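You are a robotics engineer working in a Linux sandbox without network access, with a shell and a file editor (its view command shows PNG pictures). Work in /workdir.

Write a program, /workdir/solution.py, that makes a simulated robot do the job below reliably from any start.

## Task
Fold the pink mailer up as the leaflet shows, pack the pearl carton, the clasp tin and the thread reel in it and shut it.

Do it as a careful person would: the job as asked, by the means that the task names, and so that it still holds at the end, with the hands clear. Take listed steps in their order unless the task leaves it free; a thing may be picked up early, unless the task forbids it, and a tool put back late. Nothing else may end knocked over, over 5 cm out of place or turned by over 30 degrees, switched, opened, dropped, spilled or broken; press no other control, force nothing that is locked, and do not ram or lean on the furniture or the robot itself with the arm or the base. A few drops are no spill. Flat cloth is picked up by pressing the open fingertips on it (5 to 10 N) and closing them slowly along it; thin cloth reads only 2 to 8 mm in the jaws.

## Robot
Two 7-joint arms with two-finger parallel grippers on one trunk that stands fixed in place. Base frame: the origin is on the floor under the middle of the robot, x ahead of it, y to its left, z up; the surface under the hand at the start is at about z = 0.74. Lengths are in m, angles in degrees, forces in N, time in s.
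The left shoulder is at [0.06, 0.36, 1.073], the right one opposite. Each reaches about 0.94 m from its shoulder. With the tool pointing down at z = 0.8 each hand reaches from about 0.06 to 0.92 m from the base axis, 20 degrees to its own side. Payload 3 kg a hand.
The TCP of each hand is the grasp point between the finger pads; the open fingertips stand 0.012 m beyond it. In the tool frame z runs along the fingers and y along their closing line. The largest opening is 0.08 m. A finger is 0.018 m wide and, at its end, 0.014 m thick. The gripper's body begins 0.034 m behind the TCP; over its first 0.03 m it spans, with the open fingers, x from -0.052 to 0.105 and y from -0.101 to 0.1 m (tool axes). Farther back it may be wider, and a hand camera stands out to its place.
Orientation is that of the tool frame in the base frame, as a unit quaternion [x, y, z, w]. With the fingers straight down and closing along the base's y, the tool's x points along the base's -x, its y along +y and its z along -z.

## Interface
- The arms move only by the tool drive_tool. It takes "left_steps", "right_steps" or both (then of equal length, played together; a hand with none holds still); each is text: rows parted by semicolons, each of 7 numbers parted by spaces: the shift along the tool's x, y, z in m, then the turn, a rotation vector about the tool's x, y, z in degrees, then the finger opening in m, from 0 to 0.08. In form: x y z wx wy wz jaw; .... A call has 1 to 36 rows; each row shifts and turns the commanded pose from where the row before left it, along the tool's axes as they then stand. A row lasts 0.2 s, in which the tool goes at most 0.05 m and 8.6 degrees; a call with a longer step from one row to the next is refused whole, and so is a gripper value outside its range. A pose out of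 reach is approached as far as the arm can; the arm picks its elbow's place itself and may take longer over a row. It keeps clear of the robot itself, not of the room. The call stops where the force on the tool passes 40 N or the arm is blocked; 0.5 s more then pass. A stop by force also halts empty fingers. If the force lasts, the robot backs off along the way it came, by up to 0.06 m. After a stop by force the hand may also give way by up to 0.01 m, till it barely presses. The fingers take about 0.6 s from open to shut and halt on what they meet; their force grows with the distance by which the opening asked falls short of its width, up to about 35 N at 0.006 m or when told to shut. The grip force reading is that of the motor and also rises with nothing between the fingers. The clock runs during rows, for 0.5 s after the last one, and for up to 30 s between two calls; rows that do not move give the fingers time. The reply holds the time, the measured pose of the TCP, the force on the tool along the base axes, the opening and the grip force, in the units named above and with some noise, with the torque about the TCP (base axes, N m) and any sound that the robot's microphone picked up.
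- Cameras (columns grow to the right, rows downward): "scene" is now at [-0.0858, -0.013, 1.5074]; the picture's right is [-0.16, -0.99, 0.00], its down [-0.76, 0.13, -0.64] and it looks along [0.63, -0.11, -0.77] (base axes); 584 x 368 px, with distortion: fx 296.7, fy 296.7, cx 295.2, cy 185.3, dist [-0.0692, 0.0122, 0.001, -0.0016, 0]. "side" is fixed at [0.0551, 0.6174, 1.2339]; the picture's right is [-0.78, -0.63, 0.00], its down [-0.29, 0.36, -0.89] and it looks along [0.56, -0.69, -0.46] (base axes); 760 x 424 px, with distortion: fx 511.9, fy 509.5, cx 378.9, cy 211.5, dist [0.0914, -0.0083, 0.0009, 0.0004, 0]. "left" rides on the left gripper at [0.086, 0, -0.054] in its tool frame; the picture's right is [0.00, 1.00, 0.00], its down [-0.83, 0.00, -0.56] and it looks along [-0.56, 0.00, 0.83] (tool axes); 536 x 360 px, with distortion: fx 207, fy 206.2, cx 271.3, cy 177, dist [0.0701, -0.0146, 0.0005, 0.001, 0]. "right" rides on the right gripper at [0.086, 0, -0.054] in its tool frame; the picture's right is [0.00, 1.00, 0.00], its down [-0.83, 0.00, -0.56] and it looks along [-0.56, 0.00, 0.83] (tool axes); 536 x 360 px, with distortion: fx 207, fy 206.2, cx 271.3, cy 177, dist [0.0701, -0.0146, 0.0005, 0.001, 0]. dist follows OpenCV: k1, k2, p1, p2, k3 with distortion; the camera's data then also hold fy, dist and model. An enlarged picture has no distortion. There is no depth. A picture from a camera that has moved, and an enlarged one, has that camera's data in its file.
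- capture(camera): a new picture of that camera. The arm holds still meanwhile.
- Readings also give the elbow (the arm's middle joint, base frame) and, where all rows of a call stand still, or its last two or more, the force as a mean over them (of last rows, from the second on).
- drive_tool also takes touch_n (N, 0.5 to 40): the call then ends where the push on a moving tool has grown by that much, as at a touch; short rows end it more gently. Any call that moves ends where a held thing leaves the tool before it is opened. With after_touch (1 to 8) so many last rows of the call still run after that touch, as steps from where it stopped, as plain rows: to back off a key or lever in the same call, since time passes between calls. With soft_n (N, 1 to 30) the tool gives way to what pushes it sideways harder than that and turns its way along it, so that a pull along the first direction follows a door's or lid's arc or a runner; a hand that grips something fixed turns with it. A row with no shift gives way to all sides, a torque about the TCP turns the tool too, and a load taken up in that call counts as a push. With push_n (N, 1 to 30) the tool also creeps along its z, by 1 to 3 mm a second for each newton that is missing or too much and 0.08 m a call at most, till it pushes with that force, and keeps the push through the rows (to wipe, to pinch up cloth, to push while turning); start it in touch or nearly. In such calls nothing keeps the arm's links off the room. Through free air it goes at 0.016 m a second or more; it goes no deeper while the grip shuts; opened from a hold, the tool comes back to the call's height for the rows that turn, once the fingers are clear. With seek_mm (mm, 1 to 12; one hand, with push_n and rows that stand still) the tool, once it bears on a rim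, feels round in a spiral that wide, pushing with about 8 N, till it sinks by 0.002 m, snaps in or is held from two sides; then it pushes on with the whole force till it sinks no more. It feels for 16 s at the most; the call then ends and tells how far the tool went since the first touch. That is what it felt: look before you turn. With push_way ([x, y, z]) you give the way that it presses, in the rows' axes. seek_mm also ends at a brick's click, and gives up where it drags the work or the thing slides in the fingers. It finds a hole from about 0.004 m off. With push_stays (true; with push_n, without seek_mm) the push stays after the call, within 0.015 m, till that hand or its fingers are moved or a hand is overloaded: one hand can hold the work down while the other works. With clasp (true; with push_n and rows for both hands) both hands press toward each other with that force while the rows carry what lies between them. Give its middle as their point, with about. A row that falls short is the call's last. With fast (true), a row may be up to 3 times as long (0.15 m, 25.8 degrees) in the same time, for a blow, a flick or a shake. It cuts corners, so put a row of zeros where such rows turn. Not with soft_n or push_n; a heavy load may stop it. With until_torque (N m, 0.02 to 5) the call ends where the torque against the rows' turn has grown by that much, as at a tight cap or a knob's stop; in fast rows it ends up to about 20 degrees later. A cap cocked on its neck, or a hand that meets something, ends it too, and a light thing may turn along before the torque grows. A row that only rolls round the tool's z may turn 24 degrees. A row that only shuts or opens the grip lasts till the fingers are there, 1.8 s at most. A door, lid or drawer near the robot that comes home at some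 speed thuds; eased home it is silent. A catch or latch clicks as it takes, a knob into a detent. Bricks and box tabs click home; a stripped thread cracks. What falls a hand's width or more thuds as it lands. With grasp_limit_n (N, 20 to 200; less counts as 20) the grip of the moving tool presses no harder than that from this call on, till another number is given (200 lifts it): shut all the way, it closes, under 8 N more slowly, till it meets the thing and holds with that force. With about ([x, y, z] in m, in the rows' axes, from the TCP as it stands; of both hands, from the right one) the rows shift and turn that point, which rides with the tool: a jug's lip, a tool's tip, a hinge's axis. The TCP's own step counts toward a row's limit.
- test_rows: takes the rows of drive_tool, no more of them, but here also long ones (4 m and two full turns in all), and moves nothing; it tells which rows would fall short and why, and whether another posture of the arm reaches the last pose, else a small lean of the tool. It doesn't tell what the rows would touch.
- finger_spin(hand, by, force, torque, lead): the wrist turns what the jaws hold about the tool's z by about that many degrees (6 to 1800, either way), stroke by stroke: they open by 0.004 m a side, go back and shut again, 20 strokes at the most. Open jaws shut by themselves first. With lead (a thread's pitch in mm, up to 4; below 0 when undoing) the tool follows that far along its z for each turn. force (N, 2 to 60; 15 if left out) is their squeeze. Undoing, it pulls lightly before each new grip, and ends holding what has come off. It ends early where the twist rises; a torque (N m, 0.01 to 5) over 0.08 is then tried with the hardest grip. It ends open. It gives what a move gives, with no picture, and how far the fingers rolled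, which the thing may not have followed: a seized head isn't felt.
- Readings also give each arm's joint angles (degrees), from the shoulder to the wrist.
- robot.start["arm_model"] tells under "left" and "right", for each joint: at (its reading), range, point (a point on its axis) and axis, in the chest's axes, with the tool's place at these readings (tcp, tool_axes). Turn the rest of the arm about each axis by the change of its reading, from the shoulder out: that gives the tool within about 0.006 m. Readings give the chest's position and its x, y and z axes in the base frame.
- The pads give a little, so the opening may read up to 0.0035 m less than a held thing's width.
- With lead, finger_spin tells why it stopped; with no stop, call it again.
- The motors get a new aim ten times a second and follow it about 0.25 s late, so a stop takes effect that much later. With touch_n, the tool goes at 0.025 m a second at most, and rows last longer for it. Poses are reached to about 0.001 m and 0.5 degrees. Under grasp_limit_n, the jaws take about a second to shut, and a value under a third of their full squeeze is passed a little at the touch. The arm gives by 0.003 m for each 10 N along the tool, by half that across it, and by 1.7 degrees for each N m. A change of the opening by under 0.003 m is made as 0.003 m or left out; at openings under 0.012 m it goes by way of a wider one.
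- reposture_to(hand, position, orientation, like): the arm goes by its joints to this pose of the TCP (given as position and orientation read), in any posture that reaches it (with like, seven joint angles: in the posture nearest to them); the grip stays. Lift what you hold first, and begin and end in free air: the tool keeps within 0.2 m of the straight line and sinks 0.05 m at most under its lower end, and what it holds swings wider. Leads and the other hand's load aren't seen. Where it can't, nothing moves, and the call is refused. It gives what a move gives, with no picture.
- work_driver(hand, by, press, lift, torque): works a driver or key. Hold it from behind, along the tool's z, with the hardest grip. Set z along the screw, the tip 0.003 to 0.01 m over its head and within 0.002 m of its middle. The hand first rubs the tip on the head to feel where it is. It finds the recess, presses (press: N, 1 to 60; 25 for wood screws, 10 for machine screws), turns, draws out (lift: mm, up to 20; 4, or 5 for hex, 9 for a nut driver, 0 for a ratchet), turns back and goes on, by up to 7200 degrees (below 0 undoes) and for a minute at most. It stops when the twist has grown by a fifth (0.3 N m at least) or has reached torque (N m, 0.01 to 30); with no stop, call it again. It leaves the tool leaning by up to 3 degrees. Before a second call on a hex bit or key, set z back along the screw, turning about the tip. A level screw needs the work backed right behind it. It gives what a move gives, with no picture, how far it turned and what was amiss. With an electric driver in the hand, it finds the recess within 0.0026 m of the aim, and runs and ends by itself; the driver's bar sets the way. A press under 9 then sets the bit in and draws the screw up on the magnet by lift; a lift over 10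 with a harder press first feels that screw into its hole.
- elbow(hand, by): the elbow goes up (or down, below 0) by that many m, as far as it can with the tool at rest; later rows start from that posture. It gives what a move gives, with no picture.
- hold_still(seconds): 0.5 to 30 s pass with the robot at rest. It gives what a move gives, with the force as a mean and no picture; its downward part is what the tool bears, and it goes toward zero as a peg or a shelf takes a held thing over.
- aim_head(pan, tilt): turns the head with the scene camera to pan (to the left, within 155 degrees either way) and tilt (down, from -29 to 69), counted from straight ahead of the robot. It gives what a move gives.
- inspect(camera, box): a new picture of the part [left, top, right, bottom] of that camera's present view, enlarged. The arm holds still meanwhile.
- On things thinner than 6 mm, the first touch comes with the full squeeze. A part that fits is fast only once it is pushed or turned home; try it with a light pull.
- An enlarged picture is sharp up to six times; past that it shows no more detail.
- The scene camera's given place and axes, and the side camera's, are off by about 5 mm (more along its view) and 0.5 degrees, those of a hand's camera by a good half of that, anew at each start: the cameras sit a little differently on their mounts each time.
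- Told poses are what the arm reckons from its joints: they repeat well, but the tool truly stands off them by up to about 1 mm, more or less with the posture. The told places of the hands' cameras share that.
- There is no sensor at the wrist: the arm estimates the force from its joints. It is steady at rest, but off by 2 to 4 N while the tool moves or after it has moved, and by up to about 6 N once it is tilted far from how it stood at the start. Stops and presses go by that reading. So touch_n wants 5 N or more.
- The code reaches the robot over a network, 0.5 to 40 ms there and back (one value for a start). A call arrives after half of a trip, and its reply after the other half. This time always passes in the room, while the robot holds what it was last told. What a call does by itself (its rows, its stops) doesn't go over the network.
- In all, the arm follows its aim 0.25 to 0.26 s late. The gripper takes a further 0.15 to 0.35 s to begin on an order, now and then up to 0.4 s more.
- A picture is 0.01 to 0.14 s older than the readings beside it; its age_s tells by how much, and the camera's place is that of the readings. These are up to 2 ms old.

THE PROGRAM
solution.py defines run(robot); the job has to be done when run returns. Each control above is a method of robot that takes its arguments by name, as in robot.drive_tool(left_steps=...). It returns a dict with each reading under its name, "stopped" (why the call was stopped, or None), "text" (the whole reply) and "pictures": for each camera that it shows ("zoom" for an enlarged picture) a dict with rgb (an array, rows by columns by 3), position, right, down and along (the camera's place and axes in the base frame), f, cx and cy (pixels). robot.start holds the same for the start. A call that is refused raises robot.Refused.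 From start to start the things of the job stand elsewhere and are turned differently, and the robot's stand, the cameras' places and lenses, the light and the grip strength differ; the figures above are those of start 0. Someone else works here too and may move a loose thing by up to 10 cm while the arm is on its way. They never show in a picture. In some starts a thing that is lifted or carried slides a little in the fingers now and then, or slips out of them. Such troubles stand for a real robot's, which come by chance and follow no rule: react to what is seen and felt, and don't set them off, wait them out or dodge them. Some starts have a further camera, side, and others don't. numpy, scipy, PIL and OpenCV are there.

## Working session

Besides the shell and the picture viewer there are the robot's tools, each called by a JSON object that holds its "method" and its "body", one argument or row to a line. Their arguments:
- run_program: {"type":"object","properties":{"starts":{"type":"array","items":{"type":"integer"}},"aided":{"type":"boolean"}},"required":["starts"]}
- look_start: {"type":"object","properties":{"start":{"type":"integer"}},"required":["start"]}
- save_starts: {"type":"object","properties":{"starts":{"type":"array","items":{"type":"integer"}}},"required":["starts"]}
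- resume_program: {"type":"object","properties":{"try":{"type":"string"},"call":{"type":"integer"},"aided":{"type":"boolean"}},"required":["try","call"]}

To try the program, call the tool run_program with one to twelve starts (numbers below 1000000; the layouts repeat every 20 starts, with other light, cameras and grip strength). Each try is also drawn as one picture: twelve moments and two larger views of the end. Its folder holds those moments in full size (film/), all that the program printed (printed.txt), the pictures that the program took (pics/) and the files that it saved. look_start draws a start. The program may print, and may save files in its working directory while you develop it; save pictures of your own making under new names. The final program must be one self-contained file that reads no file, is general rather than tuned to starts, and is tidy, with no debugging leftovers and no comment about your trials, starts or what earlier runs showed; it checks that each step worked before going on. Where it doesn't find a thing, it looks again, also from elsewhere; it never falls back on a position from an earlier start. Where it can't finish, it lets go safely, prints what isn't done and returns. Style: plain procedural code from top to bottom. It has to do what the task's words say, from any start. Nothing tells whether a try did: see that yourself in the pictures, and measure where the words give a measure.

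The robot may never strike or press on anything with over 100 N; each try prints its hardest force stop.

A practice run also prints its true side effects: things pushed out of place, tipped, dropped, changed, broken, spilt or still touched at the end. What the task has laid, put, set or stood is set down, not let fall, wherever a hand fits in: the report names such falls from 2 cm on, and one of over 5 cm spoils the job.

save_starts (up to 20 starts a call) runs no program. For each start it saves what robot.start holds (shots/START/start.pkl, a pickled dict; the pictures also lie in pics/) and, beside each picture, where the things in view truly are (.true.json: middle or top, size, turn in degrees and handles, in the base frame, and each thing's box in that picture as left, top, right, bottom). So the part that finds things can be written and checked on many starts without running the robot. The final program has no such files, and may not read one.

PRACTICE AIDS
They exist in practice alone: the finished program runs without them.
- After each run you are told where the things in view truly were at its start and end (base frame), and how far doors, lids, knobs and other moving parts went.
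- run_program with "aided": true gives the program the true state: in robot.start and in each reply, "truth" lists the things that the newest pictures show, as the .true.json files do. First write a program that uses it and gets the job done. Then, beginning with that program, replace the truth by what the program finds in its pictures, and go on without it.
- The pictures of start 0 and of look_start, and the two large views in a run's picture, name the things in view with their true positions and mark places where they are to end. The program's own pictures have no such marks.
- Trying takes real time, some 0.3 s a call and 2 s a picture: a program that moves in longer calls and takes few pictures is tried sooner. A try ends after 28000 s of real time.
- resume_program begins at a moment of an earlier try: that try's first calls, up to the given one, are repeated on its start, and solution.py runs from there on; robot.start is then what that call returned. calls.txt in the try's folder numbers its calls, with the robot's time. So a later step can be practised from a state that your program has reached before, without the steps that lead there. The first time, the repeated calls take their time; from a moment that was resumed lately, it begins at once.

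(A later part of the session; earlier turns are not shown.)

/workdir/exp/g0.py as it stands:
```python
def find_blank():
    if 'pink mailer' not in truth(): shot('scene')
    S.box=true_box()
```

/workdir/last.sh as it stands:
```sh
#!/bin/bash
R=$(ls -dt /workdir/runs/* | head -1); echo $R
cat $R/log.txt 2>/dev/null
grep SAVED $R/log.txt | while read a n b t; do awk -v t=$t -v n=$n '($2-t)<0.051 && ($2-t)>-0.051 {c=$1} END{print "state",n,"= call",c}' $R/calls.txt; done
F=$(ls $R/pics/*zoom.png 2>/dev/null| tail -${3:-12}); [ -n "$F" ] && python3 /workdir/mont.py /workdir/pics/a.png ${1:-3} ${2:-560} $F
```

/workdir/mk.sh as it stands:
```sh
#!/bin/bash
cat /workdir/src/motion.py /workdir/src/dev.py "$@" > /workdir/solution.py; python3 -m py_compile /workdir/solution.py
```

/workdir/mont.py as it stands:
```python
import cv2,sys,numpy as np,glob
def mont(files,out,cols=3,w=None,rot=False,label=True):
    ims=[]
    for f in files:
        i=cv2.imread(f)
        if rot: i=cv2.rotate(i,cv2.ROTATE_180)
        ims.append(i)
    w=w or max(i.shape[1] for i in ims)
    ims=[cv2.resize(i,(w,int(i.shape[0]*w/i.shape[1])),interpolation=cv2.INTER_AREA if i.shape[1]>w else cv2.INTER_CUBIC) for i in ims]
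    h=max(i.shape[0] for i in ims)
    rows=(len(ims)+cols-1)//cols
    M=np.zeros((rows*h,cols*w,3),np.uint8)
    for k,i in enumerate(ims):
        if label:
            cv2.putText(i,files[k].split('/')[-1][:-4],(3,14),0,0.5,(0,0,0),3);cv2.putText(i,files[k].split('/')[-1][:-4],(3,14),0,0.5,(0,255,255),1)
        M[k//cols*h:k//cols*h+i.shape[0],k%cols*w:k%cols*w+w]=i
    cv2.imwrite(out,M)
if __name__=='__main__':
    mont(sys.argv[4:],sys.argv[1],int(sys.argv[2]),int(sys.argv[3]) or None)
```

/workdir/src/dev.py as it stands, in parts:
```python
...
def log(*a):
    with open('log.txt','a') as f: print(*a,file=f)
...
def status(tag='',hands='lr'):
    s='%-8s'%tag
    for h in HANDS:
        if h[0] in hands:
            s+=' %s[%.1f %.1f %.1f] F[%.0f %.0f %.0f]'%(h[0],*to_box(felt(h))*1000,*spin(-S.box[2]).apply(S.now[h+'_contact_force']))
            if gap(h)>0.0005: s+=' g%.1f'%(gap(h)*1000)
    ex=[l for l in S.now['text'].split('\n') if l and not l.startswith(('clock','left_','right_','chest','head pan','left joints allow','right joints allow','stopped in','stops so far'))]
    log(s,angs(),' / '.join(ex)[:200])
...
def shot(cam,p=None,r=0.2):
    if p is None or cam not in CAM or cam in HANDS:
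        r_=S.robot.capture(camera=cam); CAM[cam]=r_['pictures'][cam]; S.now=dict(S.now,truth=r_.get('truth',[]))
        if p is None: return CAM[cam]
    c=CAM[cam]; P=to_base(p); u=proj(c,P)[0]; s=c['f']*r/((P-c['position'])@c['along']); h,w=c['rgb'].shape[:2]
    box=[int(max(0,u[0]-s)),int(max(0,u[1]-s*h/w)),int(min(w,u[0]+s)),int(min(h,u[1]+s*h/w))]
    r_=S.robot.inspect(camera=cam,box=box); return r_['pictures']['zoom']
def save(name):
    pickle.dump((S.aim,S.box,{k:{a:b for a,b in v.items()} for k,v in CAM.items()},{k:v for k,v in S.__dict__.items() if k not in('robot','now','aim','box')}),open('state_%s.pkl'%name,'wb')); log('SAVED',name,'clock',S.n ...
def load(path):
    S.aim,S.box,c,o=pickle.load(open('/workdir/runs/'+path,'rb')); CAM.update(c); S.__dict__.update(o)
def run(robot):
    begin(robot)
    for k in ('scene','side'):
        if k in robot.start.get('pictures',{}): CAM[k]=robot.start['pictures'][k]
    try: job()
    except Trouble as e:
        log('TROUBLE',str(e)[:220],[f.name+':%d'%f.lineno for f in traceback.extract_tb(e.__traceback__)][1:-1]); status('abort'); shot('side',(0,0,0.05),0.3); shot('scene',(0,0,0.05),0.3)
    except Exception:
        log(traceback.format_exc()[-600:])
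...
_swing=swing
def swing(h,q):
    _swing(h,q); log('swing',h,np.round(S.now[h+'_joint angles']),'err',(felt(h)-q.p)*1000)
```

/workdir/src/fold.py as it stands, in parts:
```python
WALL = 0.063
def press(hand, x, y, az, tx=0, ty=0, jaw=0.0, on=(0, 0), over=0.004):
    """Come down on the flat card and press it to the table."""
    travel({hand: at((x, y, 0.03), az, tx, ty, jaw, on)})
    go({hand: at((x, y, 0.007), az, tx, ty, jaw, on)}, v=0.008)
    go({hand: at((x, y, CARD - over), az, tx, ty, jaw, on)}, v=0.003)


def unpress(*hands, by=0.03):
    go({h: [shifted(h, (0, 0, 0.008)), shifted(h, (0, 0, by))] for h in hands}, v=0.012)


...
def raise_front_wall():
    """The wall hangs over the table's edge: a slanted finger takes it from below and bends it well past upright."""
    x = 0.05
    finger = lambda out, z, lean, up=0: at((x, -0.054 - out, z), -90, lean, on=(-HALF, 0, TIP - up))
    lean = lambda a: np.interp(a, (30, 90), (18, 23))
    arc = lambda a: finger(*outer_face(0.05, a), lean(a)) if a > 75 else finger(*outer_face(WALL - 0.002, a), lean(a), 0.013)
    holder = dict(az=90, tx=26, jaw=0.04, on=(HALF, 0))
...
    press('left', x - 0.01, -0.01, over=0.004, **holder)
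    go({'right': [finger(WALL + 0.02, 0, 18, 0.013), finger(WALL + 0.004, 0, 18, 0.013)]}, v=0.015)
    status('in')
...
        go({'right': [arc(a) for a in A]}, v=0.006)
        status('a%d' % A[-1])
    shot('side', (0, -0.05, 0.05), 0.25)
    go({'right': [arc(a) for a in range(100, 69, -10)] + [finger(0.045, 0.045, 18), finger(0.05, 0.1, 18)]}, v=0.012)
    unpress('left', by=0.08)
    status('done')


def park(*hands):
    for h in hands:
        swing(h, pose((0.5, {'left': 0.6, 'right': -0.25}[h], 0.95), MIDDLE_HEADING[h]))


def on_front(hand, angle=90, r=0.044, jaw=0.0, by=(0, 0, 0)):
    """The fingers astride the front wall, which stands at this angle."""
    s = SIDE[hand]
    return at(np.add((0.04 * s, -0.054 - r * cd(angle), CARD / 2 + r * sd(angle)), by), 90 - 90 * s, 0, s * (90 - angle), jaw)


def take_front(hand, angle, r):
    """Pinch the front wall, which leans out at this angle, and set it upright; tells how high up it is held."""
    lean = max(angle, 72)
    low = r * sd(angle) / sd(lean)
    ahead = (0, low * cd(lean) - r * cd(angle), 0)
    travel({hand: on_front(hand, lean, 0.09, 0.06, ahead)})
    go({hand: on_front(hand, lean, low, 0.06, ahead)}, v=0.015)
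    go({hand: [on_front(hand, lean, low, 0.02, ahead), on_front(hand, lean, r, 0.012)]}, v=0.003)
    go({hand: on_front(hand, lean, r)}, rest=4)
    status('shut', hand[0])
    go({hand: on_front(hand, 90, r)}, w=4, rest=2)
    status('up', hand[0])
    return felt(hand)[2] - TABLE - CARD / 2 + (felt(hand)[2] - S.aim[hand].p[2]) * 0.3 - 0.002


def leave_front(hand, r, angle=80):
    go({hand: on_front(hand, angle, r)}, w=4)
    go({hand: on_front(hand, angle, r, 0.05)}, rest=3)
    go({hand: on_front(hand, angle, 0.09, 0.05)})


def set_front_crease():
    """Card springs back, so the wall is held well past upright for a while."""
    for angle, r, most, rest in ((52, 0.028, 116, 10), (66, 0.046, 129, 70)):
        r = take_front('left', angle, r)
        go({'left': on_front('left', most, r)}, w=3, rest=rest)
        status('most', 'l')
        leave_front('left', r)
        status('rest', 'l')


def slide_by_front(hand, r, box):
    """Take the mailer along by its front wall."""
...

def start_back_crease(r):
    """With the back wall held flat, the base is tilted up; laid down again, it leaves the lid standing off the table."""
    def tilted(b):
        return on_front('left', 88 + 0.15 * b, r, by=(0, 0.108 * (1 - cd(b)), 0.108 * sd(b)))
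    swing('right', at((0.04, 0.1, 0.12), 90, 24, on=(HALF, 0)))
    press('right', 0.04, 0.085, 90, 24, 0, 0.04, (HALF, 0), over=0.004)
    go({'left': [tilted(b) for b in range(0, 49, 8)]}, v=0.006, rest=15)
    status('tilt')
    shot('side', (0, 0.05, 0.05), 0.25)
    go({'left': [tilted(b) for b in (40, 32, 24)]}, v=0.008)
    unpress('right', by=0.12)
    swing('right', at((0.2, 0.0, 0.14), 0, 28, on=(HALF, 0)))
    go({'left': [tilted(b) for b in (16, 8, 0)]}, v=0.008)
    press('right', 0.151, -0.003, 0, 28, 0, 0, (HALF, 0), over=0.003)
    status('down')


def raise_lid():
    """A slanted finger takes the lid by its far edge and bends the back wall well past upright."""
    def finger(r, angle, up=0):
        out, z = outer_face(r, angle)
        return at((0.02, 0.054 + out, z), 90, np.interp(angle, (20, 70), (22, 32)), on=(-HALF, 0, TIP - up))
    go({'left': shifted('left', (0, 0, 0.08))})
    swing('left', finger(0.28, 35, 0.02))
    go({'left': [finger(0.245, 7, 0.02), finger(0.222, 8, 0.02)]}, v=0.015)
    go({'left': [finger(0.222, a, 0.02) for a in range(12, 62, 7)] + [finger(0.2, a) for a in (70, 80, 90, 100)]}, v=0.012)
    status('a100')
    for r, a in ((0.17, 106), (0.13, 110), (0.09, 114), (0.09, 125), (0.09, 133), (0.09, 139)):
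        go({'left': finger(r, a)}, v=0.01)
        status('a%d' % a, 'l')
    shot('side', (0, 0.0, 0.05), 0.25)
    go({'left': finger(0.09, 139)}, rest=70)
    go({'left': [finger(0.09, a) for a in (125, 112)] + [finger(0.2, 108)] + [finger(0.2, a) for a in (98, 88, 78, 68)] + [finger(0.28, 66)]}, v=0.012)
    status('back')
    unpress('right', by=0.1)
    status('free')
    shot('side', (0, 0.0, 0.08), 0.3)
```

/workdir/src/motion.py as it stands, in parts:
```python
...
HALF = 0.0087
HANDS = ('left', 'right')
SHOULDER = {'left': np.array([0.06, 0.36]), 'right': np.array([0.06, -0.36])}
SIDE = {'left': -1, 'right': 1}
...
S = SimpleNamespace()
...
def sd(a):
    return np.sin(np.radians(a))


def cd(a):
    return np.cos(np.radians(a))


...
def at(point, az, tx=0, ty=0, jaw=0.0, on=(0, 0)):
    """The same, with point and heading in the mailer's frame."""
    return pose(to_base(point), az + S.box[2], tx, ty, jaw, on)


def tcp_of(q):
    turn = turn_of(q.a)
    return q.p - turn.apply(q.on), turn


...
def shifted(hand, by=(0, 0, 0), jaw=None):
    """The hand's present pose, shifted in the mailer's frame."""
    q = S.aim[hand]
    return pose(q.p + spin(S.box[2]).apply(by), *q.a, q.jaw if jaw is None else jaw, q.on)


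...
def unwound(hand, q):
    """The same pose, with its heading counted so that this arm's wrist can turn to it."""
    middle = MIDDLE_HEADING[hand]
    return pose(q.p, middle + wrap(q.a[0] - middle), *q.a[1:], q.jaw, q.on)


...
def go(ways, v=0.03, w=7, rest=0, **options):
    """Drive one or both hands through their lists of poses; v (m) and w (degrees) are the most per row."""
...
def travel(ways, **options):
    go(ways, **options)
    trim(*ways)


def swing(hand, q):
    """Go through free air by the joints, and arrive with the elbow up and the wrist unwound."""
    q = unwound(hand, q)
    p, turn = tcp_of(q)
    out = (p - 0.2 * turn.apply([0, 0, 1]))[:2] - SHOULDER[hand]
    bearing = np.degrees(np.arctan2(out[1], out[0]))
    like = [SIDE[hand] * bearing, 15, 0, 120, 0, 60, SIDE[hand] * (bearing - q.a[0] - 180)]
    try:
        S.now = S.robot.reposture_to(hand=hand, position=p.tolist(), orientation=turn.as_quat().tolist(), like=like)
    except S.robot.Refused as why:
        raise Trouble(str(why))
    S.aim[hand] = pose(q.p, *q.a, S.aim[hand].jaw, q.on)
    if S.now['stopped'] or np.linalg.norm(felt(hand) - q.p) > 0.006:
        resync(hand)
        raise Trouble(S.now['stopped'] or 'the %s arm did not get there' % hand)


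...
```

{"method": "resume_program", "body": {
  "try": "050_start0",
  "call": 50,
  "aided": true
}}

```text
start 0: the program ran to its end; ended at 142 s after 13 calls; force stops 0; side effects: mailer front is still touched; picture: runs/052_start0/film.png
truly, at the start (base frame, m): pink mailer middle [0.509, 0.07, 0.741], turned -86.0 degrees; pearl carton middle [0.628, -0.228, 0.759], turned -80.0 degrees; pink mailer inside top [0.513, 0.07, 0.743], turned -86.0 degrees; clasp tin middle [0.549, -0.242, 0.758], turned -84.0 degrees; thread reel middle [0.469, -0.242, 0.758], turned -84.0 degrees; beige project board middle [0.549, -0.237, 0.745], turned -84.0 degrees; pink mailer right inner wall middle [0.522, -0.119, 0.741], turned to 0.0 degrees (shut 90.0, open 0.0); pink mailer back wall middle [0.595, 0.075, 0.741], turned to -0.0 degrees (shut 90.0, open 0.0); pink mailer left back ear middle [0.586, 0.184, 0.741], turned to 0.0 degrees (shut 90.0, open 0.0); pink mailer right wall top middle [0.52, -0.085, 0.741], turned to 0.0 degrees (shut 90.0, open 0.0); pink mailer left lid wing middle [0.672, 0.181, 0.741], turned to 0.0 degrees (shut 90.0, open 0.0); pink mailer left outer wall middle [0.501, 0.189, 0.741], turned to -0.0 degrees (shut 90.0, open 0.0); pink mailer lid middle [0.678, 0.081, 0.741], turned to -0.0 degrees (shut 90.0, open 0.0); teal t-shirt middle [0.706, -0.462, 0.776], its own corners (two of the hem, then the upper outer ends) [[0.71, -0.541, 0.745], [0.702, -0.469, 0.745], [0.804, -0.412, 0.745], [0.629, -0.516, 0.745]], the middle of its top edge [0.729, -0.378, 0.749], 20% lying open; pink mailer left wall top middle [0.499, 0.224, 0.741], turned to 0.0 degrees (shut 90.0, open 0.0); pink mailer right front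 ear middle [0.433, -0.045, 0.741], turned to -0.0 degrees (shut 90.0, open 0.0)
truly, at the end (base frame, m): pink mailer middle [0.369, 0.21, 0.742], turned -90.0 degrees; pearl carton middle [0.628, -0.228, 0.759], turned -80.0 degrees; pink mailer inside top [0.373, 0.21, 0.743], turned -90.0 degrees; clasp tin middle [0.549, -0.242, 0.758], turned -84.0 degrees; thread reel middle [0.469, -0.242, 0.758], turned -84.0 degrees; pink mailer front wall middle [0.314, 0.21, 0.773], turned to 87.7 degrees (shut 90.0, open 0.0); pink mailer right wall top middle [0.37, 0.055, 0.742], turned to -0.0 degrees (shut 90.0, open 0.0); pink mailer left front ear middle [0.313, 0.318, 0.772], turned to 0.0 degrees (shut 90.0, open 0.0); pink mailer right inner wall middle [0.371, 0.021, 0.743], turned to 0.0 degrees (shut 90.0, open 0.0); pink mailer right outer wall middle [0.37, 0.09, 0.742], turned to 0.3 degrees (shut 90.0, open 0.0); pink mailer right front ear middle [0.315, 0.101, 0.772], turned to 0.0 degrees (shut 90.0, open 0.0); pink mailer left outer wall middle [0.368, 0.33, 0.742], turned to 0.3 degrees (shut 90.0, open 0.0); pink mailer right back ear middle [0.453, 0.102, 0.751], turned to 0.5 degrees (shut 90.0, open 0.0); pink mailer left wall top middle [0.368, 0.365, 0.742], turned to 0.0 degrees (shut 90.0, open 0.0); pink mailer back wall middle [0.453, 0.21, 0.751], turned to 18.0 degrees (shut 90.0, open 0.0); pink mailer left back ear middle [0.451, 0.319, 0.751], turned to 0.4 degrees (shut 90.0, open 0.0)
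truly, parts that move: pink mailer right inner wall turns from 90 (shut) to 0 (open) degrees: 0 at the start, 0 to 0 on the way, 0 at the end; pink mailer back wall turns from 90 (shut) to 0 (open) degrees: -0 at the start, -0 to 45.3 on the way, 18 at the end; pink mailer left back ear turns from 90 (shut) to 0 (open) degrees: 0 at the start, 0 to 0.4 on the way, 0.4 at the end; pink mailer right wall top turns from 90 (shut) to 0 (open) degrees: 0 at the start, 0 to 0 on the way, -0 at the end; pink mailer left lid wing turns from 90 (shut) to 0 (open) degrees: 0 at the start, 0 to 0 on the way, 0 at the end; pink mailer left outer wall turns from 90 (shut) to 0 (open) degrees: -0 at the start, -0 to 0.3 on the way, 0.3 at the end; pink mailer lid turns from 90 (shut) to 0 (open) degrees: -0 at the start, -0 to 0.9 on the way, 0.6 at the end; pink mailer left wall top turns from 90 (shut) to 0 (open) degrees: 0 at the start, 0 to 0 on the way, 0 at the end
```

```bash
cd /workdir && ./last.sh
```

```text
/workdir/runs/052_start0
swing right [  32.   46.   21.   82.    3.   70. -132.] err [ 0.3 -0.7  0. ]
tilt     l[-40.9 -16.8 112.6] F[-7 -3 -2] g2.9 r[39.5 85.9 3.0] F[1 -1 9] g39.9 BW=45 FW=50 M(0 17 41 y1 t46) 
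swing right [  8.   6.  44. 147.  64.  14. -99.] err [ 0.5 -0.5 -0.2]
TROUBLE stopped in row 5 (left hand): the arm was blocked (arm near the other arm); the commanded pose is now the measured one ['job:448', 'start_back_crease:419', 'press:312', 'travel:159', 'go:254']
abort    l[-40.0 -54.9 33.3] F[-5 -0 -0] g2.9 r[159.4 -2.4 48.7] F[-2 -2 -0] BW=18 FW=88 M(0 0 2 y0 t0) 
```

```bash
cd /workdir && tail -3 runs/052_start0/calls.txt | cut -c1-400; python3 mont.py pics/a.png 2 700 runs/052_start0/pics/*zoom.png runs/052_start0/film/11*.png
```

```text
61 142.1 s drive_tool
62 142.1 s inspect
63 142.1 s inspect
```

View /workdir/pics/a.png

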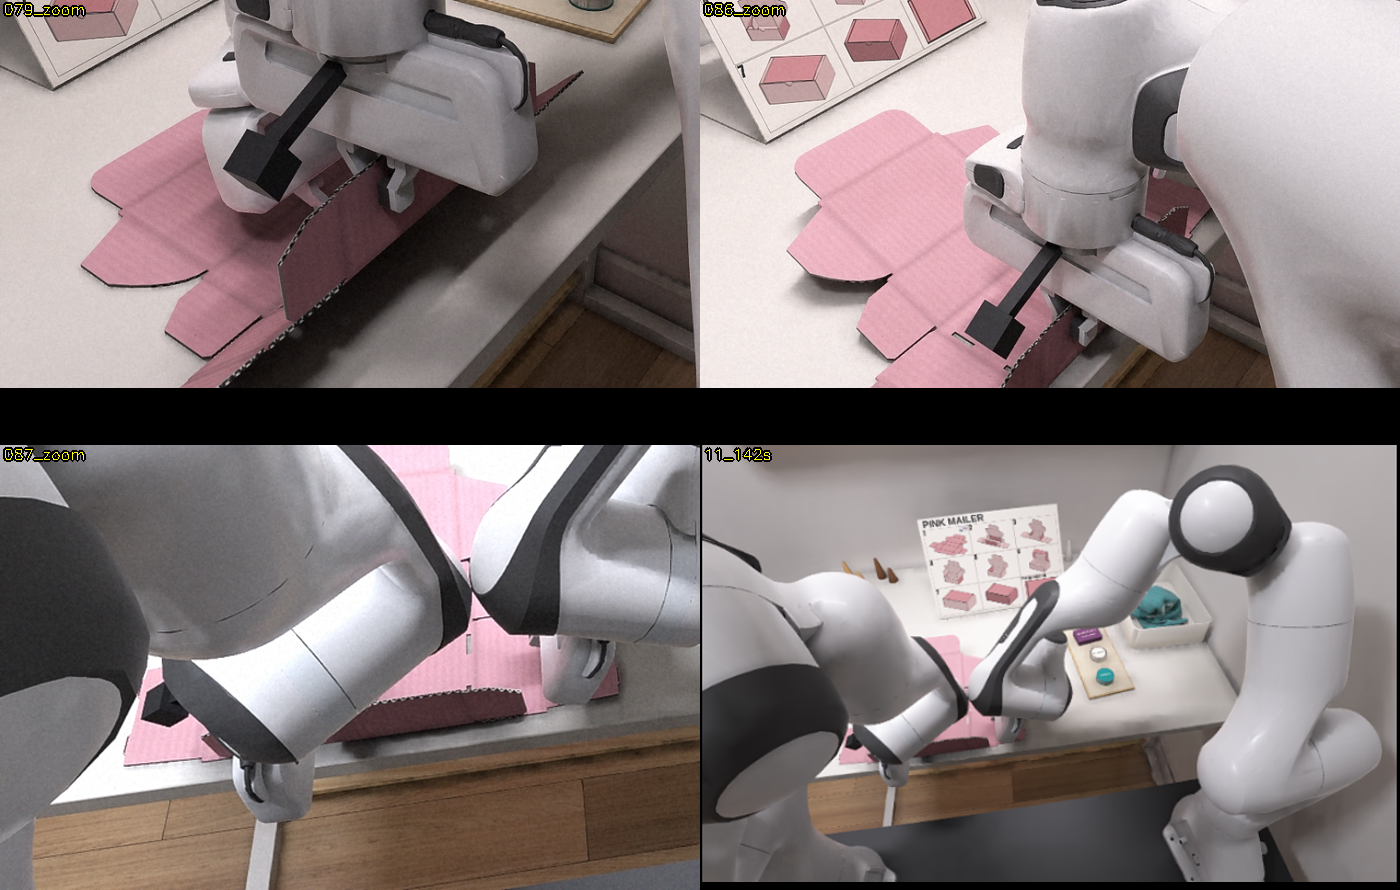

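```bash
cd /workdir && cat > kin.py <<'E'
import numpy as np,pickle
from scipy.spatial.transform import Rotation as Rot
exec(open('/workdir/src/motion.py').read())
np.set_printoptions(precision=3,suppress=True,linewidth=200)
M=pickle.load(open('/workdir/shots/0/start.pkl','rb'))['arm_model']
def fk(h,q):
    m=M[h]; R=np.eye(3); t=np.array([0,0,1.073]); P=[];A=[]
    for i in range(7):
        p=np.array(m['point'][i]);a=np.array(m['axis'][i]);P.append(R@p+t);A.append(R@a)
        r=Rot.from_rotvec(a*np.radians(q[i]-m['at'][i])).as_matrix()
        t=t+R@(p-r@p);R=R@r
    return np.array(P),np.array(A),R@np.array(m['tcp'])+t,R@np.array(m['tool_axes']).T
def ik(h,ps,sw=0):
    "sw: elbow swivel outward, degrees"
    from scipy.optimize import least_squares
    ps=unwound(h,ps);p,turn=tcp_of(ps);s=SIDE[h]
    out=(p-0.2*turn.apply([0,0,1]))[:2]-SHOULDER[h];b=np.degrees(np.arctan2(out[1],out[0]))
    def res(q):
        P,A,t,R=fk(h,q)
        return np.r_[(t-p)*100,(Rot.from_matrix(R)*turn.inv()).as_rotvec()*10,(swivel(h,q,P)-sw)/10,1e-3*q[2]]
    r=least_squares(res,[s*b,15,0,120,0,60,s*(b-ps.a[0]-180)])
    return r.x,r.cost
def swivel(h,q,P=None):
    if P is None:P=fk(h,q)[0]
    u=P[4]-P[0];u/=np.linalg.norm(u);e=P[3]-P[0];up=np.array([0,0,1.])-u*u[2];up/=np.linalg.norm(up)
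    return np.degrees(np.arctan2(SIDE[h]*e@np.cross(u,up),e@up))
def caps(h,q):
    P,A,t,R=fk(h,q);x,y,z=R.T;b=A[5]*SIDE[h];f=P[4]-P[3];f/=np.linalg.norm(f)
    return {'upper':(P[0],P[3],.065),'fore':(P[3],P[4]-.2*f,.06),'bulge':(P[4]-.16*f+.06*b,P[4]+.08*b,.048),'w6':(P[4]+.08*b,P[4],.05),'w7':(t-.25*z,t-.12*z,.048),
      'hand':(t-.065*z-.073*y,t-.065*z+.073*y,.031),'cam':(t-.065*z+.088*x,t-.1*z+.04*x,.02),'block':(t-.07*z-.033*x,t-.075*z-.033*x,.02),'fing':(t,t-.04*z,.015)}
def segd(a,b):
    s=np.linspace(0,1,25)[:,None];U=a[0]+s*(a[1]-a[0]);V=b[0]+s*(b[1]-b[0])
    return np.linalg.norm(U[:,None]-V[None],axis=2).min()-a[2]-b[2]
def clear(ql,qr):
    L,R=caps('left',ql),caps('right',qr)
    d=sorted((segd(a,b),i,j) for i,a in L.items() for j,b in R.items())
    return '%.0f %s-%s'%(d[0][0]*1000,d[0][1],d[0][2])
def pair(pl,pr,sws=((0,0),(25,0),(0,25),(25,25)),show=False):
    o=[]
    for a,b in sws:
        (ql,c1),(qr,c2)=ik('left',pl,a),ik('right',pr,b)
        o.append(clear(ql,qr)+('!' if max(c1,c2)>0.01 else ''))
        if show: print(np.round(ql),np.round(qr))
    return ' | '.join(o)
E
cat > /tmp/t.py <<'E'
from kin import *
S.box=np.array([0.37,0.21,-90.])
print('swivels',swivel('right',[8,6,44,147,64,14,-99]),swivel('right',[32,46,21,82,3,70,-132]),swivel('left',[6,38,11,88,-1,75,-163]),swivel('right',[75,32,-13,114,19,39,-42]))
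print('052',pair(at((-.04,-.055,.033),180),at((.16,0,.05),0,28,on=(HALF,0)),sws=((-20,0),(0,0),(25,0),(0,25),(25,25))))
print('lean',pair(at((-.04,-.055,.033),180,20),at((.151,0,0),0,28,on=(HALF,0)),show=True))
print('A ok',pair(at((-.04,-.017,.113),180,0,5),at((.04,.085,0),90,24,on=(HALF,0))))
S.box=np.array([0.38,0.21,-90.])
print('049',pair(at((.03,.108,.003),90,26,on=(HALF,0)),at((.04,-.045,.072),0,0,-5)))
S.box=np.array([0.382,0.16,-90.])
print('B ok',pair(at((.04,-.007,.003),90,26,on=(HALF,0)),at((.05,-.041,.049),-90,23,on=(-HALF,0))))
E
python3 /tmp/t.py 2>&1 || PYTHONPATH=/workdir python3 /tmp/t.py
```

```text
swivels 4.161755134270567 14.938378305501816 6.752958012967958 -6.86739114806122
052 6 w6-w6 | 97 w7-w6 | 97 w7-w6 | 101 w6-w6 | 109 w7-w6
[  27.    7.    0.  166.   96.   18. -158.] [ 36.  41.   0. 127. -78. -23.  26.]
[ -59.   24.   65.  177.   14.   -9. -100.] [ 36.  41.   0. 127. -78. -23.  26.]
[  27.    7.    0.  166.   96.   18. -158.] [ 12.  42.  35. 140.   2. -14. -56.]
[ -59.   24.   65.  177.   14.   -9. -100.] [ 12.  42.  35. 140.   2. -14. -56.]
lean 160 block-block | 160 block-block | 160 block-block | 160 block-block
A ok -5 w7-w6 | -5 w7-w6 | 21 w7-w6 | 21 w7-w6
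049 -37 bulge-w7 | -11 bulge-w7 | -37 bulge-w7 | -11 bulge-w7
B ok -9 bulge-w6 | 7 w6-w7 | -23 bulge-w6 | 7 w6-w7
```

```bash
cd /workdir && python3 - <<'E'
s=open('kin.py').read()
s=s.replace("1e-3*q[2]]","1e-3*q[2],min(0,q[5]-3)]")
s=s.replace("""    r=least_squares(res,[s*b,15,0,120,0,60,s*(b-ps.a[0]-180)])
""","""    r=min((least_squares(res,[s*b,15,0,120,j5,50,s*(b-ps.a[0]-180)-j5]) for j5 in (0,50,-50)),key=lambda r:r.cost+1e-6*abs(r.x[4]))
""")
open('kin.py','w').write(s)
E
cat > /tmp/t.py <<'E'
import sys; sys.path.insert(0,'/workdir')
from kin import *
sw=((0,0),(20,20))
for X0 in (0.32,0.37,0.47):
  S.box=np.array([X0,0.21,-90.])
  for tx in (0,20): print(X0,'A->C',tx,pair(at((-.04,-.055,.033),180,tx),at((.151,0,0),0,28,on=(HALF,0)),sws=sw,show=tx==0))
for Y0 in (0.15,0.25):
  S.box=np.array([0.49,Y0,-90.]); print('Y0',Y0)
  for s,(H,W) in ((1,('left','right')),(-1,('right','left'))):
    def P(a,b,**k):
        d={H:a,W:b}; return pair(d['left'],d['right'],sws=sw,**k)
    hd=lambda a: a if s>0 else 180-a
    h=at((-.04*s,-.054,.042),hd(180),25)
    print(W,'front ear',P(h,at((.065*s,-.008,.035),hd(-30),38),show=True))
    print(W,'back ear',P(h,at((.065*s,.012,.04),hd(-50),40)))
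    print(W,'pass1',P(h,at((.1*s,-.03,.115),hd(0),17)))
    print(W,'pass2 top',P(h,at((.1*s,0,.11),-90)))
    print(W,'pass2 low',P(h,at((.102*s,0,.065),-90)))
    print(W,'straddle',P(h,at((.08*s,0,.03),-90)))
E
python3 /tmp/t.py
```

```text
[-11.   7.  17. 173. -83.   3.  -1.] [  62.   30.    0.  131.  115.   14. -140.]
[-66.  20.  66. 172. -93.  19.   1.] [  32.   35.   28.  126.  124.    3. -161.]
0.32 A->C 0 90 w7-w6! | 121 w7-w6!
0.32 A->C 20 59 w6-w6 | 103 w6-w6!
[ -4.   8.  12. 171. -54.   3. -27.] [  57.   32.    0.  127.  103.   15. -133.]
[-60.  22.  61. 166. -83.  19.  -9.] [  28.   37.   29.  126.  100.    3. -141.]
0.37 A->C 0 87 w7-w6! | 99 w7-w6!
0.37 A->C 20 54 w6-w6 | 64 w6-w6!
[ 17.  13.   0. 159.  -0.   7. -73.] [  47.   38.    0.  118.   81.   19. -119.]
[-47.  25.  51. 154. -64.  22. -27.] [  18.   42.   30.  122.   51.    3. -102.]
0.47 A->C 0 85 w6-w6 | 103 w7-w6
0.47 A->C 20 53 w6-w6 | 92 w6-w6
Y0 0.15
[  23.   15.    0.  149.   77.   23. -140.] [  50.   37.    0.  112.  136.    9. -144.]
[ -33.   25.   53.  153.   46.    6. -120.] [  11.   45.   30.  108. -156.    3.  122.]
right front ear 34 w6-w6 | 75 block-hand!
right back ear 42 block-hand | 42 block-hand
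right pass1 66 bulge-w6 | 87 w6-w7
right pass2 top 36 w6-w7 | 54 block-hand
right pass2 low 38 w6-w7 | 41 block-hand
right straddle 17 w6-w7 | 18 hand-hand
[  16.   20.    0.  144.  116.   28. -156.] [  54.   33.    0.  120.   68.   16. -101.]
[ -30.   29.   44.  141.  120.   12. -172.] [ 15.  39.  32. 127.  -2.   3. -50.]
left front ear 65 w6-w6 | 75 hand-block
left back ear 42 hand-block | 42 hand-block
left pass1 39 w6-w6 | 115 fing-block
left pass2 top 5 w6-w6 | 54 hand-block
left pass2 low -5 w6-w6 | 41 hand-block
left straddle -16 w6-w6 | 17 hand-hand
Y0 0.25
[   8.   13.    0.  152.   67.   27. -146.] [  59.   46.   -2.   97.  119.    3. -120.]
[ -55.   24.   56.  157.   29.   11. -120.] [  21.   52.   25.   97. -119.    3.   89.]
right front ear 18 w6-w6! | 75 block-hand
right back ear 42 block-hand | 42 block-hand
right pass1 74 w6-w7 | 87 w6-w7
right pass2 top 33 w6-w7 | 54 block-hand
right pass2 low 35 w6-w7 | 41 block-hand
right straddle 14 w6-w7 | 18 hand-hand
[   0.   18.    0.  147.  100.   33. -156.] [ 58.  42.   0. 106.  51.  17. -80.]
[ -48.   27.   47.  146.   95.   15. -160.] [ 27.  46.  27. 110. -11.   9. -35.]
left front ear 75 hand-block | 75 hand-block
left back ear 42 hand-block | 42 hand-block
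left pass1 84 w6-w6 | 115 fing-block
left pass2 top 33 w6-w6 | 54 hand-block
left pass2 low 20 w6-w6 | 41 hand-block
left straddle 2 bulge-w6 | 18 hand-hand
```

```bash
cd /workdir && python3 - <<'E'
s=open('src/motion.py').read()
s=s.replace("def swing(hand, q):","def swing(hand, q, wide=30):")
s=s.replace("like = [SIDE[hand] * bearing, 15, 0, 120,","like = [SIDE[hand] * bearing - wide, 25, wide, 130,")
open('src/motion.py','w').write(s)
s=open('src/dev.py').read()
s=s.replace("def swing(h,q):\n    _swing(h,q);","def swing(h,q,*a,**k):\n    _swing(h,q,*a,**k);")
s=s.replace("status('abort');","status('abort'); joints();")
s+='''def joints(): log('J',*[np.round(S.now[h+'_joint angles']).astype(int).tolist() for h in HANDS])
'''
open('src/dev.py','w').write(s)
s=open('src/fold.py').read()
s=s.replace("""    travel({hand: on_front(hand, lean, 0.09, 0.06, ahead)})
""","""    swing(hand, on_front(hand, lean, 0.12, 0.06, ahead), 50)
    go({hand: on_front(hand, lean, 0.09, 0.06, ahead)}, v=0.01)
""")
s=s.replace("""    press('right', 0.151""","""    joints()
    press('right', 0.151""")
open('src/fold.py','w').write(s)
E
cat > exp/g1.py <<'E'
def job():
    load('050_start0/state_slid.pkl'); r=0.031; joints()
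    leave_front('left',r); r=take_front('left',76,0.032); joints()
    start_back_crease(r)
    leave_front('left',r); status('left'); save('started')
    raise_lid(); save('lid')
E
./mk.sh src/place.py src/fold.py exp/g0.py exp/g1.py
```

```text
(no output)
```

{"method": "resume_program", "body": {
  "try": "050_start0",
  "call": 50,
  "aided": true
}}

```text
start 0: the program ran to its end; ended at 119 s after 6 calls; force stops 0; side effects: none; picture: runs/053_start0/film.png
truly, at the start (base frame, m): pink mailer middle [0.509, 0.07, 0.741], turned -86.0 degrees; pearl carton middle [0.628, -0.228, 0.759], turned -80.0 degrees; pink mailer inside top [0.513, 0.07, 0.743], turned -86.0 degrees; clasp tin middle [0.549, -0.242, 0.758], turned -84.0 degrees; thread reel middle [0.469, -0.242, 0.758], turned -84.0 degrees; beige project board middle [0.549, -0.237, 0.745], turned -84.0 degrees; pink mailer right inner wall middle [0.522, -0.119, 0.741], turned to 0.0 degrees (shut 90.0, open 0.0); pink mailer back wall middle [0.595, 0.075, 0.741], turned to -0.0 degrees (shut 90.0, open 0.0); pink mailer left back ear middle [0.586, 0.184, 0.741], turned to 0.0 degrees (shut 90.0, open 0.0); pink mailer right wall top middle [0.52, -0.085, 0.741], turned to 0.0 degrees (shut 90.0, open 0.0); pink mailer left lid wing middle [0.672, 0.181, 0.741], turned to 0.0 degrees (shut 90.0, open 0.0); pink mailer left outer wall middle [0.501, 0.189, 0.741], turned to -0.0 degrees (shut 90.0, open 0.0); pink mailer lid middle [0.678, 0.081, 0.741], turned to -0.0 degrees (shut 90.0, open 0.0); teal t-shirt middle [0.706, -0.462, 0.776], its own corners (two of the hem, then the upper outer ends) [[0.71, -0.541, 0.745], [0.702, -0.469, 0.745], [0.804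, -0.412, 0.745], [0.629, -0.516, 0.745]], the middle of its top edge [0.729, -0.378, 0.749], 20% lying open; pink mailer left wall top middle [0.499, 0.224, 0.741], turned to 0.0 degrees (shut 90.0, open 0.0); pink mailer right front ear middle [0.433, -0.045, 0.741], turned to -0.0 degrees (shut 90.0, open 0.0)
truly, at the end (base frame, m): pink mailer middle [0.369, 0.211, 0.742], turned -90.0 degrees; pearl carton middle [0.628, -0.228, 0.759], turned -80.0 degrees; pink mailer inside top [0.373, 0.211, 0.743], turned -90.0 degrees; clasp tin middle [0.549, -0.242, 0.758], turned -84.0 degrees; thread reel middle [0.469, -0.242, 0.758], turned -84.0 degrees; pink mailer front wall middle [0.308, 0.21, 0.772], turned to 76.3 degrees (shut 90.0, open 0.0); pink mailer left front ear middle [0.307, 0.319, 0.771], turned to 0.0 degrees (shut 90.0, open 0.0); pink mailer left outer wall middle [0.369, 0.331, 0.742], turned to 0.3 degrees (shut 90.0, open 0.0); pink mailer left wall top middle [0.368, 0.365, 0.742], turned to 0.0 degrees (shut 90.0, open 0.0); pink mailer right front ear middle [0.309, 0.101, 0.771], turned to 0.0 degrees (shut 90.0, open 0.0); pink mailer left inner wall middle [0.368, 0.4, 0.742], turned to 0.0 degrees (shut 90.0, open 0.0); pink mailer back wall middle [0.455, 0.211, 0.742], turned to -0.0 degrees (shut 90.0, open 0.0); pink mailer left back ear middle [0.453, 0.32, 0.742], turned to 0.4 degrees (shut 90.0, open 0.0); pink mailer right outer wall middle [0.37, 0.091, 0.742], turned to 0.2 degrees (shut 90.0, open 0.0); pink mailer right wall top middle [0.37, 0.056, 0.742], turned to -0.0 degrees (shut 90.0, open 0.0); pink mailer right back ear middle [0.454, 0.102, 0.742], turned to 0.5 degrees (shut 90.0, open 0.0)
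truly, parts that move: pink mailer right inner wall turns from 90 (shut) to 0 (open) degrees: 0 at the start, 0 to 0 on the way, 0 at the end; pink mailer back wall turns from 90 (shut) to 0 (open) degrees: -0 at the start, -0 to -0 on the way, -0 at the end; pink mailer left back ear turns from 90 (shut) to 0 (open) degrees: 0 at the start, 0 to 0.4 on the way, 0.4 at the end; pink mailer right wall top turns from 90 (shut) to 0 (open) degrees: 0 at the start, 0 to 0 on the way, -0 at the end; pink mailer left lid wing turns from 90 (shut) to 0 (open) degrees: 0 at the start, 0 to 0 on the way, 0 at the end; pink mailer left outer wall turns from 90 (shut) to 0 (open) degrees: -0 at the start, -0 to 0.3 on the way, 0.3 at the end; pink mailer lid turns from 90 (shut) to 0 (open) degrees: -0 at the start, -0 to -0 on the way, -0 at the end; pink mailer left wall top turns from 90 (shut) to 0 (open) degrees: 0 at the start, 0 to 0 on the way, 0 at the end
```

```bash
cd /workdir && ./last.sh
```

```text
/workdir/runs/053_start0
J [112, 26, -63, 166, 90, 21, -128] [122, 39, -130, 156, 35, 57, -96]
TROUBLE it found no way there; nothing moved ['job:451', 'take_front:371', 'swing:261']
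abort    l[-40.2 -70.0 90.7] F[-4 -1 -1] g50.2 r[629.8 48.5 240.1] F[0 -2 1] FW=76 M(-1 -1 2 y0 t0) 
J [133, -8, -86, 165, 117, -18, -163] [122, 39, -130, 156, 35, 57, -96]
```

```bash
cd /workdir && python3 - <<'E'
s=open('src/fold.py').read()
s=s.replace("take_front('left', angle, r)","take_front('right', angle, r)").replace("go({'left': on_front('left', most, r)}","go({'right': on_front('right', most, r)}").replace("leave_front('left', r)","leave_front('right', r)").replace("status('most', 'l')","status('most', 'r')").replace("status('rest', 'l')","status('rest', 'r')")
s=s.replace("""    travel({'right': finger(WALL + 0.02, 0.06, 18), 'left': at((x - 0.01, -0.01, 0.06), **holder)})
""","""    swing('left', at((x - 0.01, 0.02, 0.12), **holder))
    swing('right', finger(WALL + 0.02, 0.1, 18))
""")
s=s.replace("""    status('in')
    for A in ((0, 10, 20), (30, 40, 50, 60), (70, 80, 90), (100,), (110,)):
        go({'right': [arc(a) for a in A]}, v=0.006)
        status('a%d' % A[-1])
    shot('side', (0, -0.05, 0.05), 0.25)
""","""    go({'right': [arc(a) for a in range(0, 111, 10)]}, v=0.006, rest=10)
    status('a110'); joints()
""")
s=s.replace("unpress('left', by=0.08)\n    status('done')","unpress('left', by=0.1)")
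s=s.replace("0.12, 0.06, ahead), 50)","0.12, 0.06, ahead))")
s=s.replace("""    status('shut', hand[0])
""","")
i=s.index("def start_back_crease"); j=s.index("def raise_lid")
s=s[:i]+'''def start_back_crease(r):
    """With the back wall held flat, the base is tilted up; laid down again, it leaves the lid standing off the table."""
    def tilted(b, jaw=0):
        return on_front('right', 88 + 0.15 * b, r, jaw, (0, 0.108 * (1 - cd(b)), 0.108 * sd(b)))
    swing('left', at((-0.05, 0.1, 0.12), 90, 24, on=(HALF, 0)))
    press('left', -0.05, 0.085, 90, 24, 0, 0.04, (HALF, 0), over=0.004)
    go({'right': [tilted(b) for b in range(0, 49, 8)]}, v=0.006, rest=15)
    status('tilt'); joints()
    go({'right': [tilted(b) for b in (40, 32, 24, 18)]}, v=0.008)
    go({'right': tilted(18, 0.04)}, rest=3)
    go({'right': shifted('right', (0, 0, 0.08))})
    unpress('left', by=0.14)
    status('free')
    swing('right', at((0.17, 0.0, 0.14), 0, 28, on=(HALF, 0)))
    go({'right': at((0.151, -0.003, 0.05), 0, 28, on=(HALF, 0))})
    go({'right': at((0.151, -0.003, 0.0), 0, 28, on=(HALF, 0))}, v=0.004)
    status('down')


'''+s[j:]
s=s.replace("""    go({'left': shifted('left', (0, 0, 0.08))})
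    swing('left', finger(0.28, 35, 0.02))""","""    swing('left', finger(0.28, 35, 0.02))""")
open('src/fold.py','w').write(s)
E
cat > exp/g1.py <<'E'
def job():
    load('041_start0/state_placed.pkl'); joints()
    raise_front_wall(); park('left'); find_blank()
    set_front_crease()
    r=take_front('right',76,0.032)
    slide_by_front('right',r,(S.edge+0.075,0.21,-90)); status('slid'); save('slid')
    start_back_crease(r); save('started')
    raise_lid(); save('lid')
E
./mk.sh src/place.py src/fold.py exp/g0.py exp/g1.py
```

```text
(no output)
```

{"method": "resume_program", "body": {
  "try": "041_start0",
  "call": 10,
  "aided": true
}}

```text
start 0: the program ran to its end; ended at 35 s after 10 calls; force stops 0; side effects: mailer is still touched; mailer front is still touched; picture: runs/054_start0/film.png
truly, at the start (base frame, m): pink mailer middle [0.509, 0.07, 0.741], turned -86.0 degrees; pearl carton middle [0.628, -0.228, 0.759], turned -80.0 degrees; pink mailer inside top [0.513, 0.07, 0.743], turned -86.0 degrees; clasp tin middle [0.549, -0.242, 0.758], turned -84.0 degrees; thread reel middle [0.469, -0.242, 0.758], turned -84.0 degrees; beige project board middle [0.549, -0.237, 0.745], turned -84.0 degrees; pink mailer right inner wall middle [0.522, -0.119, 0.741], turned to 0.0 degrees (shut 90.0, open 0.0); pink mailer back wall middle [0.595, 0.075, 0.741], turned to -0.0 degrees (shut 90.0, open 0.0); pink mailer left back ear middle [0.586, 0.184, 0.741], turned to 0.0 degrees (shut 90.0, open 0.0); pink mailer right wall top middle [0.52, -0.085, 0.741], turned to 0.0 degrees (shut 90.0, open 0.0); pink mailer left lid wing middle [0.672, 0.181, 0.741], turned to 0.0 degrees (shut 90.0, open 0.0); pink mailer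 left outer wall middle [0.501, 0.189, 0.741], turned to -0.0 degrees (shut 90.0, open 0.0); pink mailer lid middle [0.678, 0.081, 0.741], turned to -0.0 degrees (shut 90.0, open 0.0); teal t-shirt middle [0.706, -0.462, 0.776], its own corners (two of the hem, then the upper outer ends) [[0.71, -0.541, 0.745], [0.702, -0.469, 0.745], [0.804, -0.412, 0.745], [0.629, -0.516, 0.745]], the middle of its top edge [0.729, -0.378, 0.749], 20% lying open; pink mailer left wall top middle [0.499, 0.224, 0.741], turned to 0.0 degrees (shut 90.0, open 0.0); pink mailer right front ear middle [0.433, -0.045, 0.741], turned to -0.0 degrees (shut 90.0, open 0.0)
truly, at the end (base frame, m): pink mailer middle [0.385, 0.16, 0.741], turned -89.0 degrees; pearl carton middle [0.628, -0.228, 0.759], turned -80.0 degrees; pink mailer inside top [0.389, 0.16, 0.743], turned -89.0 degrees; clasp tin middle [0.549, -0.242, 0.758], turned -84.0 degrees; thread reel middle [0.469, -0.242, 0.758], turned -84.0 degrees; pink mailer front wall middle [0.335, 0.159, 0.772], turned to 96.8 degrees (shut 90.0, open 0.0); pink mailer right front ear middle [0.336, 0.05, 0.771], turned to 0.0 degrees (shut 90.0, open 0.0); pink mailer right outer wall middle [0.386, 0.04, 0.742], turned to 0.0 degrees (shut 90.0, open 0.0); pink mailer back wall middle [0.471, 0.161, 0.741], turned to -0.0 degrees (shut 90.0, open 0.0); pink mailer right wall top middle [0.386, 0.005, 0.742], turned to -0.0 degrees (shut 90.0, open 0.0); pink mailer right back ear middle [0.47, 0.052, 0.742], turned to 0.0 degrees (shut 90.0, open 0.0); pink mailer right inner wall middle [0.387, -0.029, 0.742], turned to 0.0 degrees (shut 90.0, open 0.0); pink mailer left front ear middle [0.333, 0.268, 0.771], turned to 0.0 degrees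 (shut 90.0, open 0.0); pink mailer left outer wall middle [0.384, 0.28, 0.742], turned to 0.0 degrees (shut 90.0, open 0.0); pink mailer left back ear middle [0.468, 0.269, 0.742], turned to 0.0 degrees (shut 90.0, open 0.0); pink mailer lid middle [0.554, 0.162, 0.741], turned to -0.0 degrees (shut 90.0, open 0.0)
truly, parts that move: pink mailer right inner wall turns from 90 (shut) to 0 (open) degrees: 0 at the start, 0 to 0 on the way, 0 at the end; pink mailer back wall turns from 90 (shut) to 0 (open) degrees: -0 at the start, -0 to -0 on the way, -0 at the end; pink mailer left back ear turns from 90 (shut) to 0 (open) degrees: 0 at the start, 0 to 0 on the way, 0 at the end; pink mailer right wall top turns from 90 (shut) to 0 (open) degrees: 0 at the start, 0 to 0 on the way, -0 at the end; pink mailer left lid wing turns from 90 (shut) to 0 (open) degrees: 0 at the start, 0 to 0 on the way, 0 at the end; pink mailer left outer wall turns from 90 (shut) to 0 (open) degrees: -0 at the start, -0 to -0 on the way, 0 at the end; pink mailer lid turns from 90 (shut) to 0 (open) degrees: -0 at the start, -0 to -0 on the way, -0 at the end; pink mailer left wall top turns from 90 (shut) to 0 (open) degrees: 0 at the start, 0 to 0 on the way, -0 at the end
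```

```bash
cd /workdir && ./last.sh
```

```text
/workdir/runs/054_start0
J [-7, 14, 21, 145, 21, 34, -96] [22, 18, 23, 142, 31, 26, -76]
swing left [  -5.   11.   35.  138.    8.   56. -154.] err [-0.   0.2  0. ]
swing right [ 80.  14. -10. 139. -36.  25. 103.] err [-0.3 -0.1  0. ]
PROBE right short: row 1 (row 1: meets the other arm; 0.01 m and 0.0d; no clear posture reaches the last pose from here; it does with the tool turned by [-14.0, 0.0, -6.0]d about the base axes) [ 91.  29. -29. 133. -33.  13.  97.]
TROUBLE right hand out of reach, approached as far as the arm can: row 22 (row 22: the arm would meet the other arm; short by 0.004 m and 0.0 degrees) ['job:447', 'raise_front_wall:346', 'go:254']
abort    l[40.2 -7.0 2.9] F[-3 3 11] g39.5 r[49.7 -47.7 51.3] F[-2 -3 1] FW=97 M(0 3 1 y0 t0) right hand out of reach, approached as far as the arm can: row 22 (row 22: the arm would meet the other arm; short by 0.004 m and 0.0 degrees)
J [0, 28, 29, 140, -1, 37, -148] [91, 29, -29, 133, -33, 13, 97]
```

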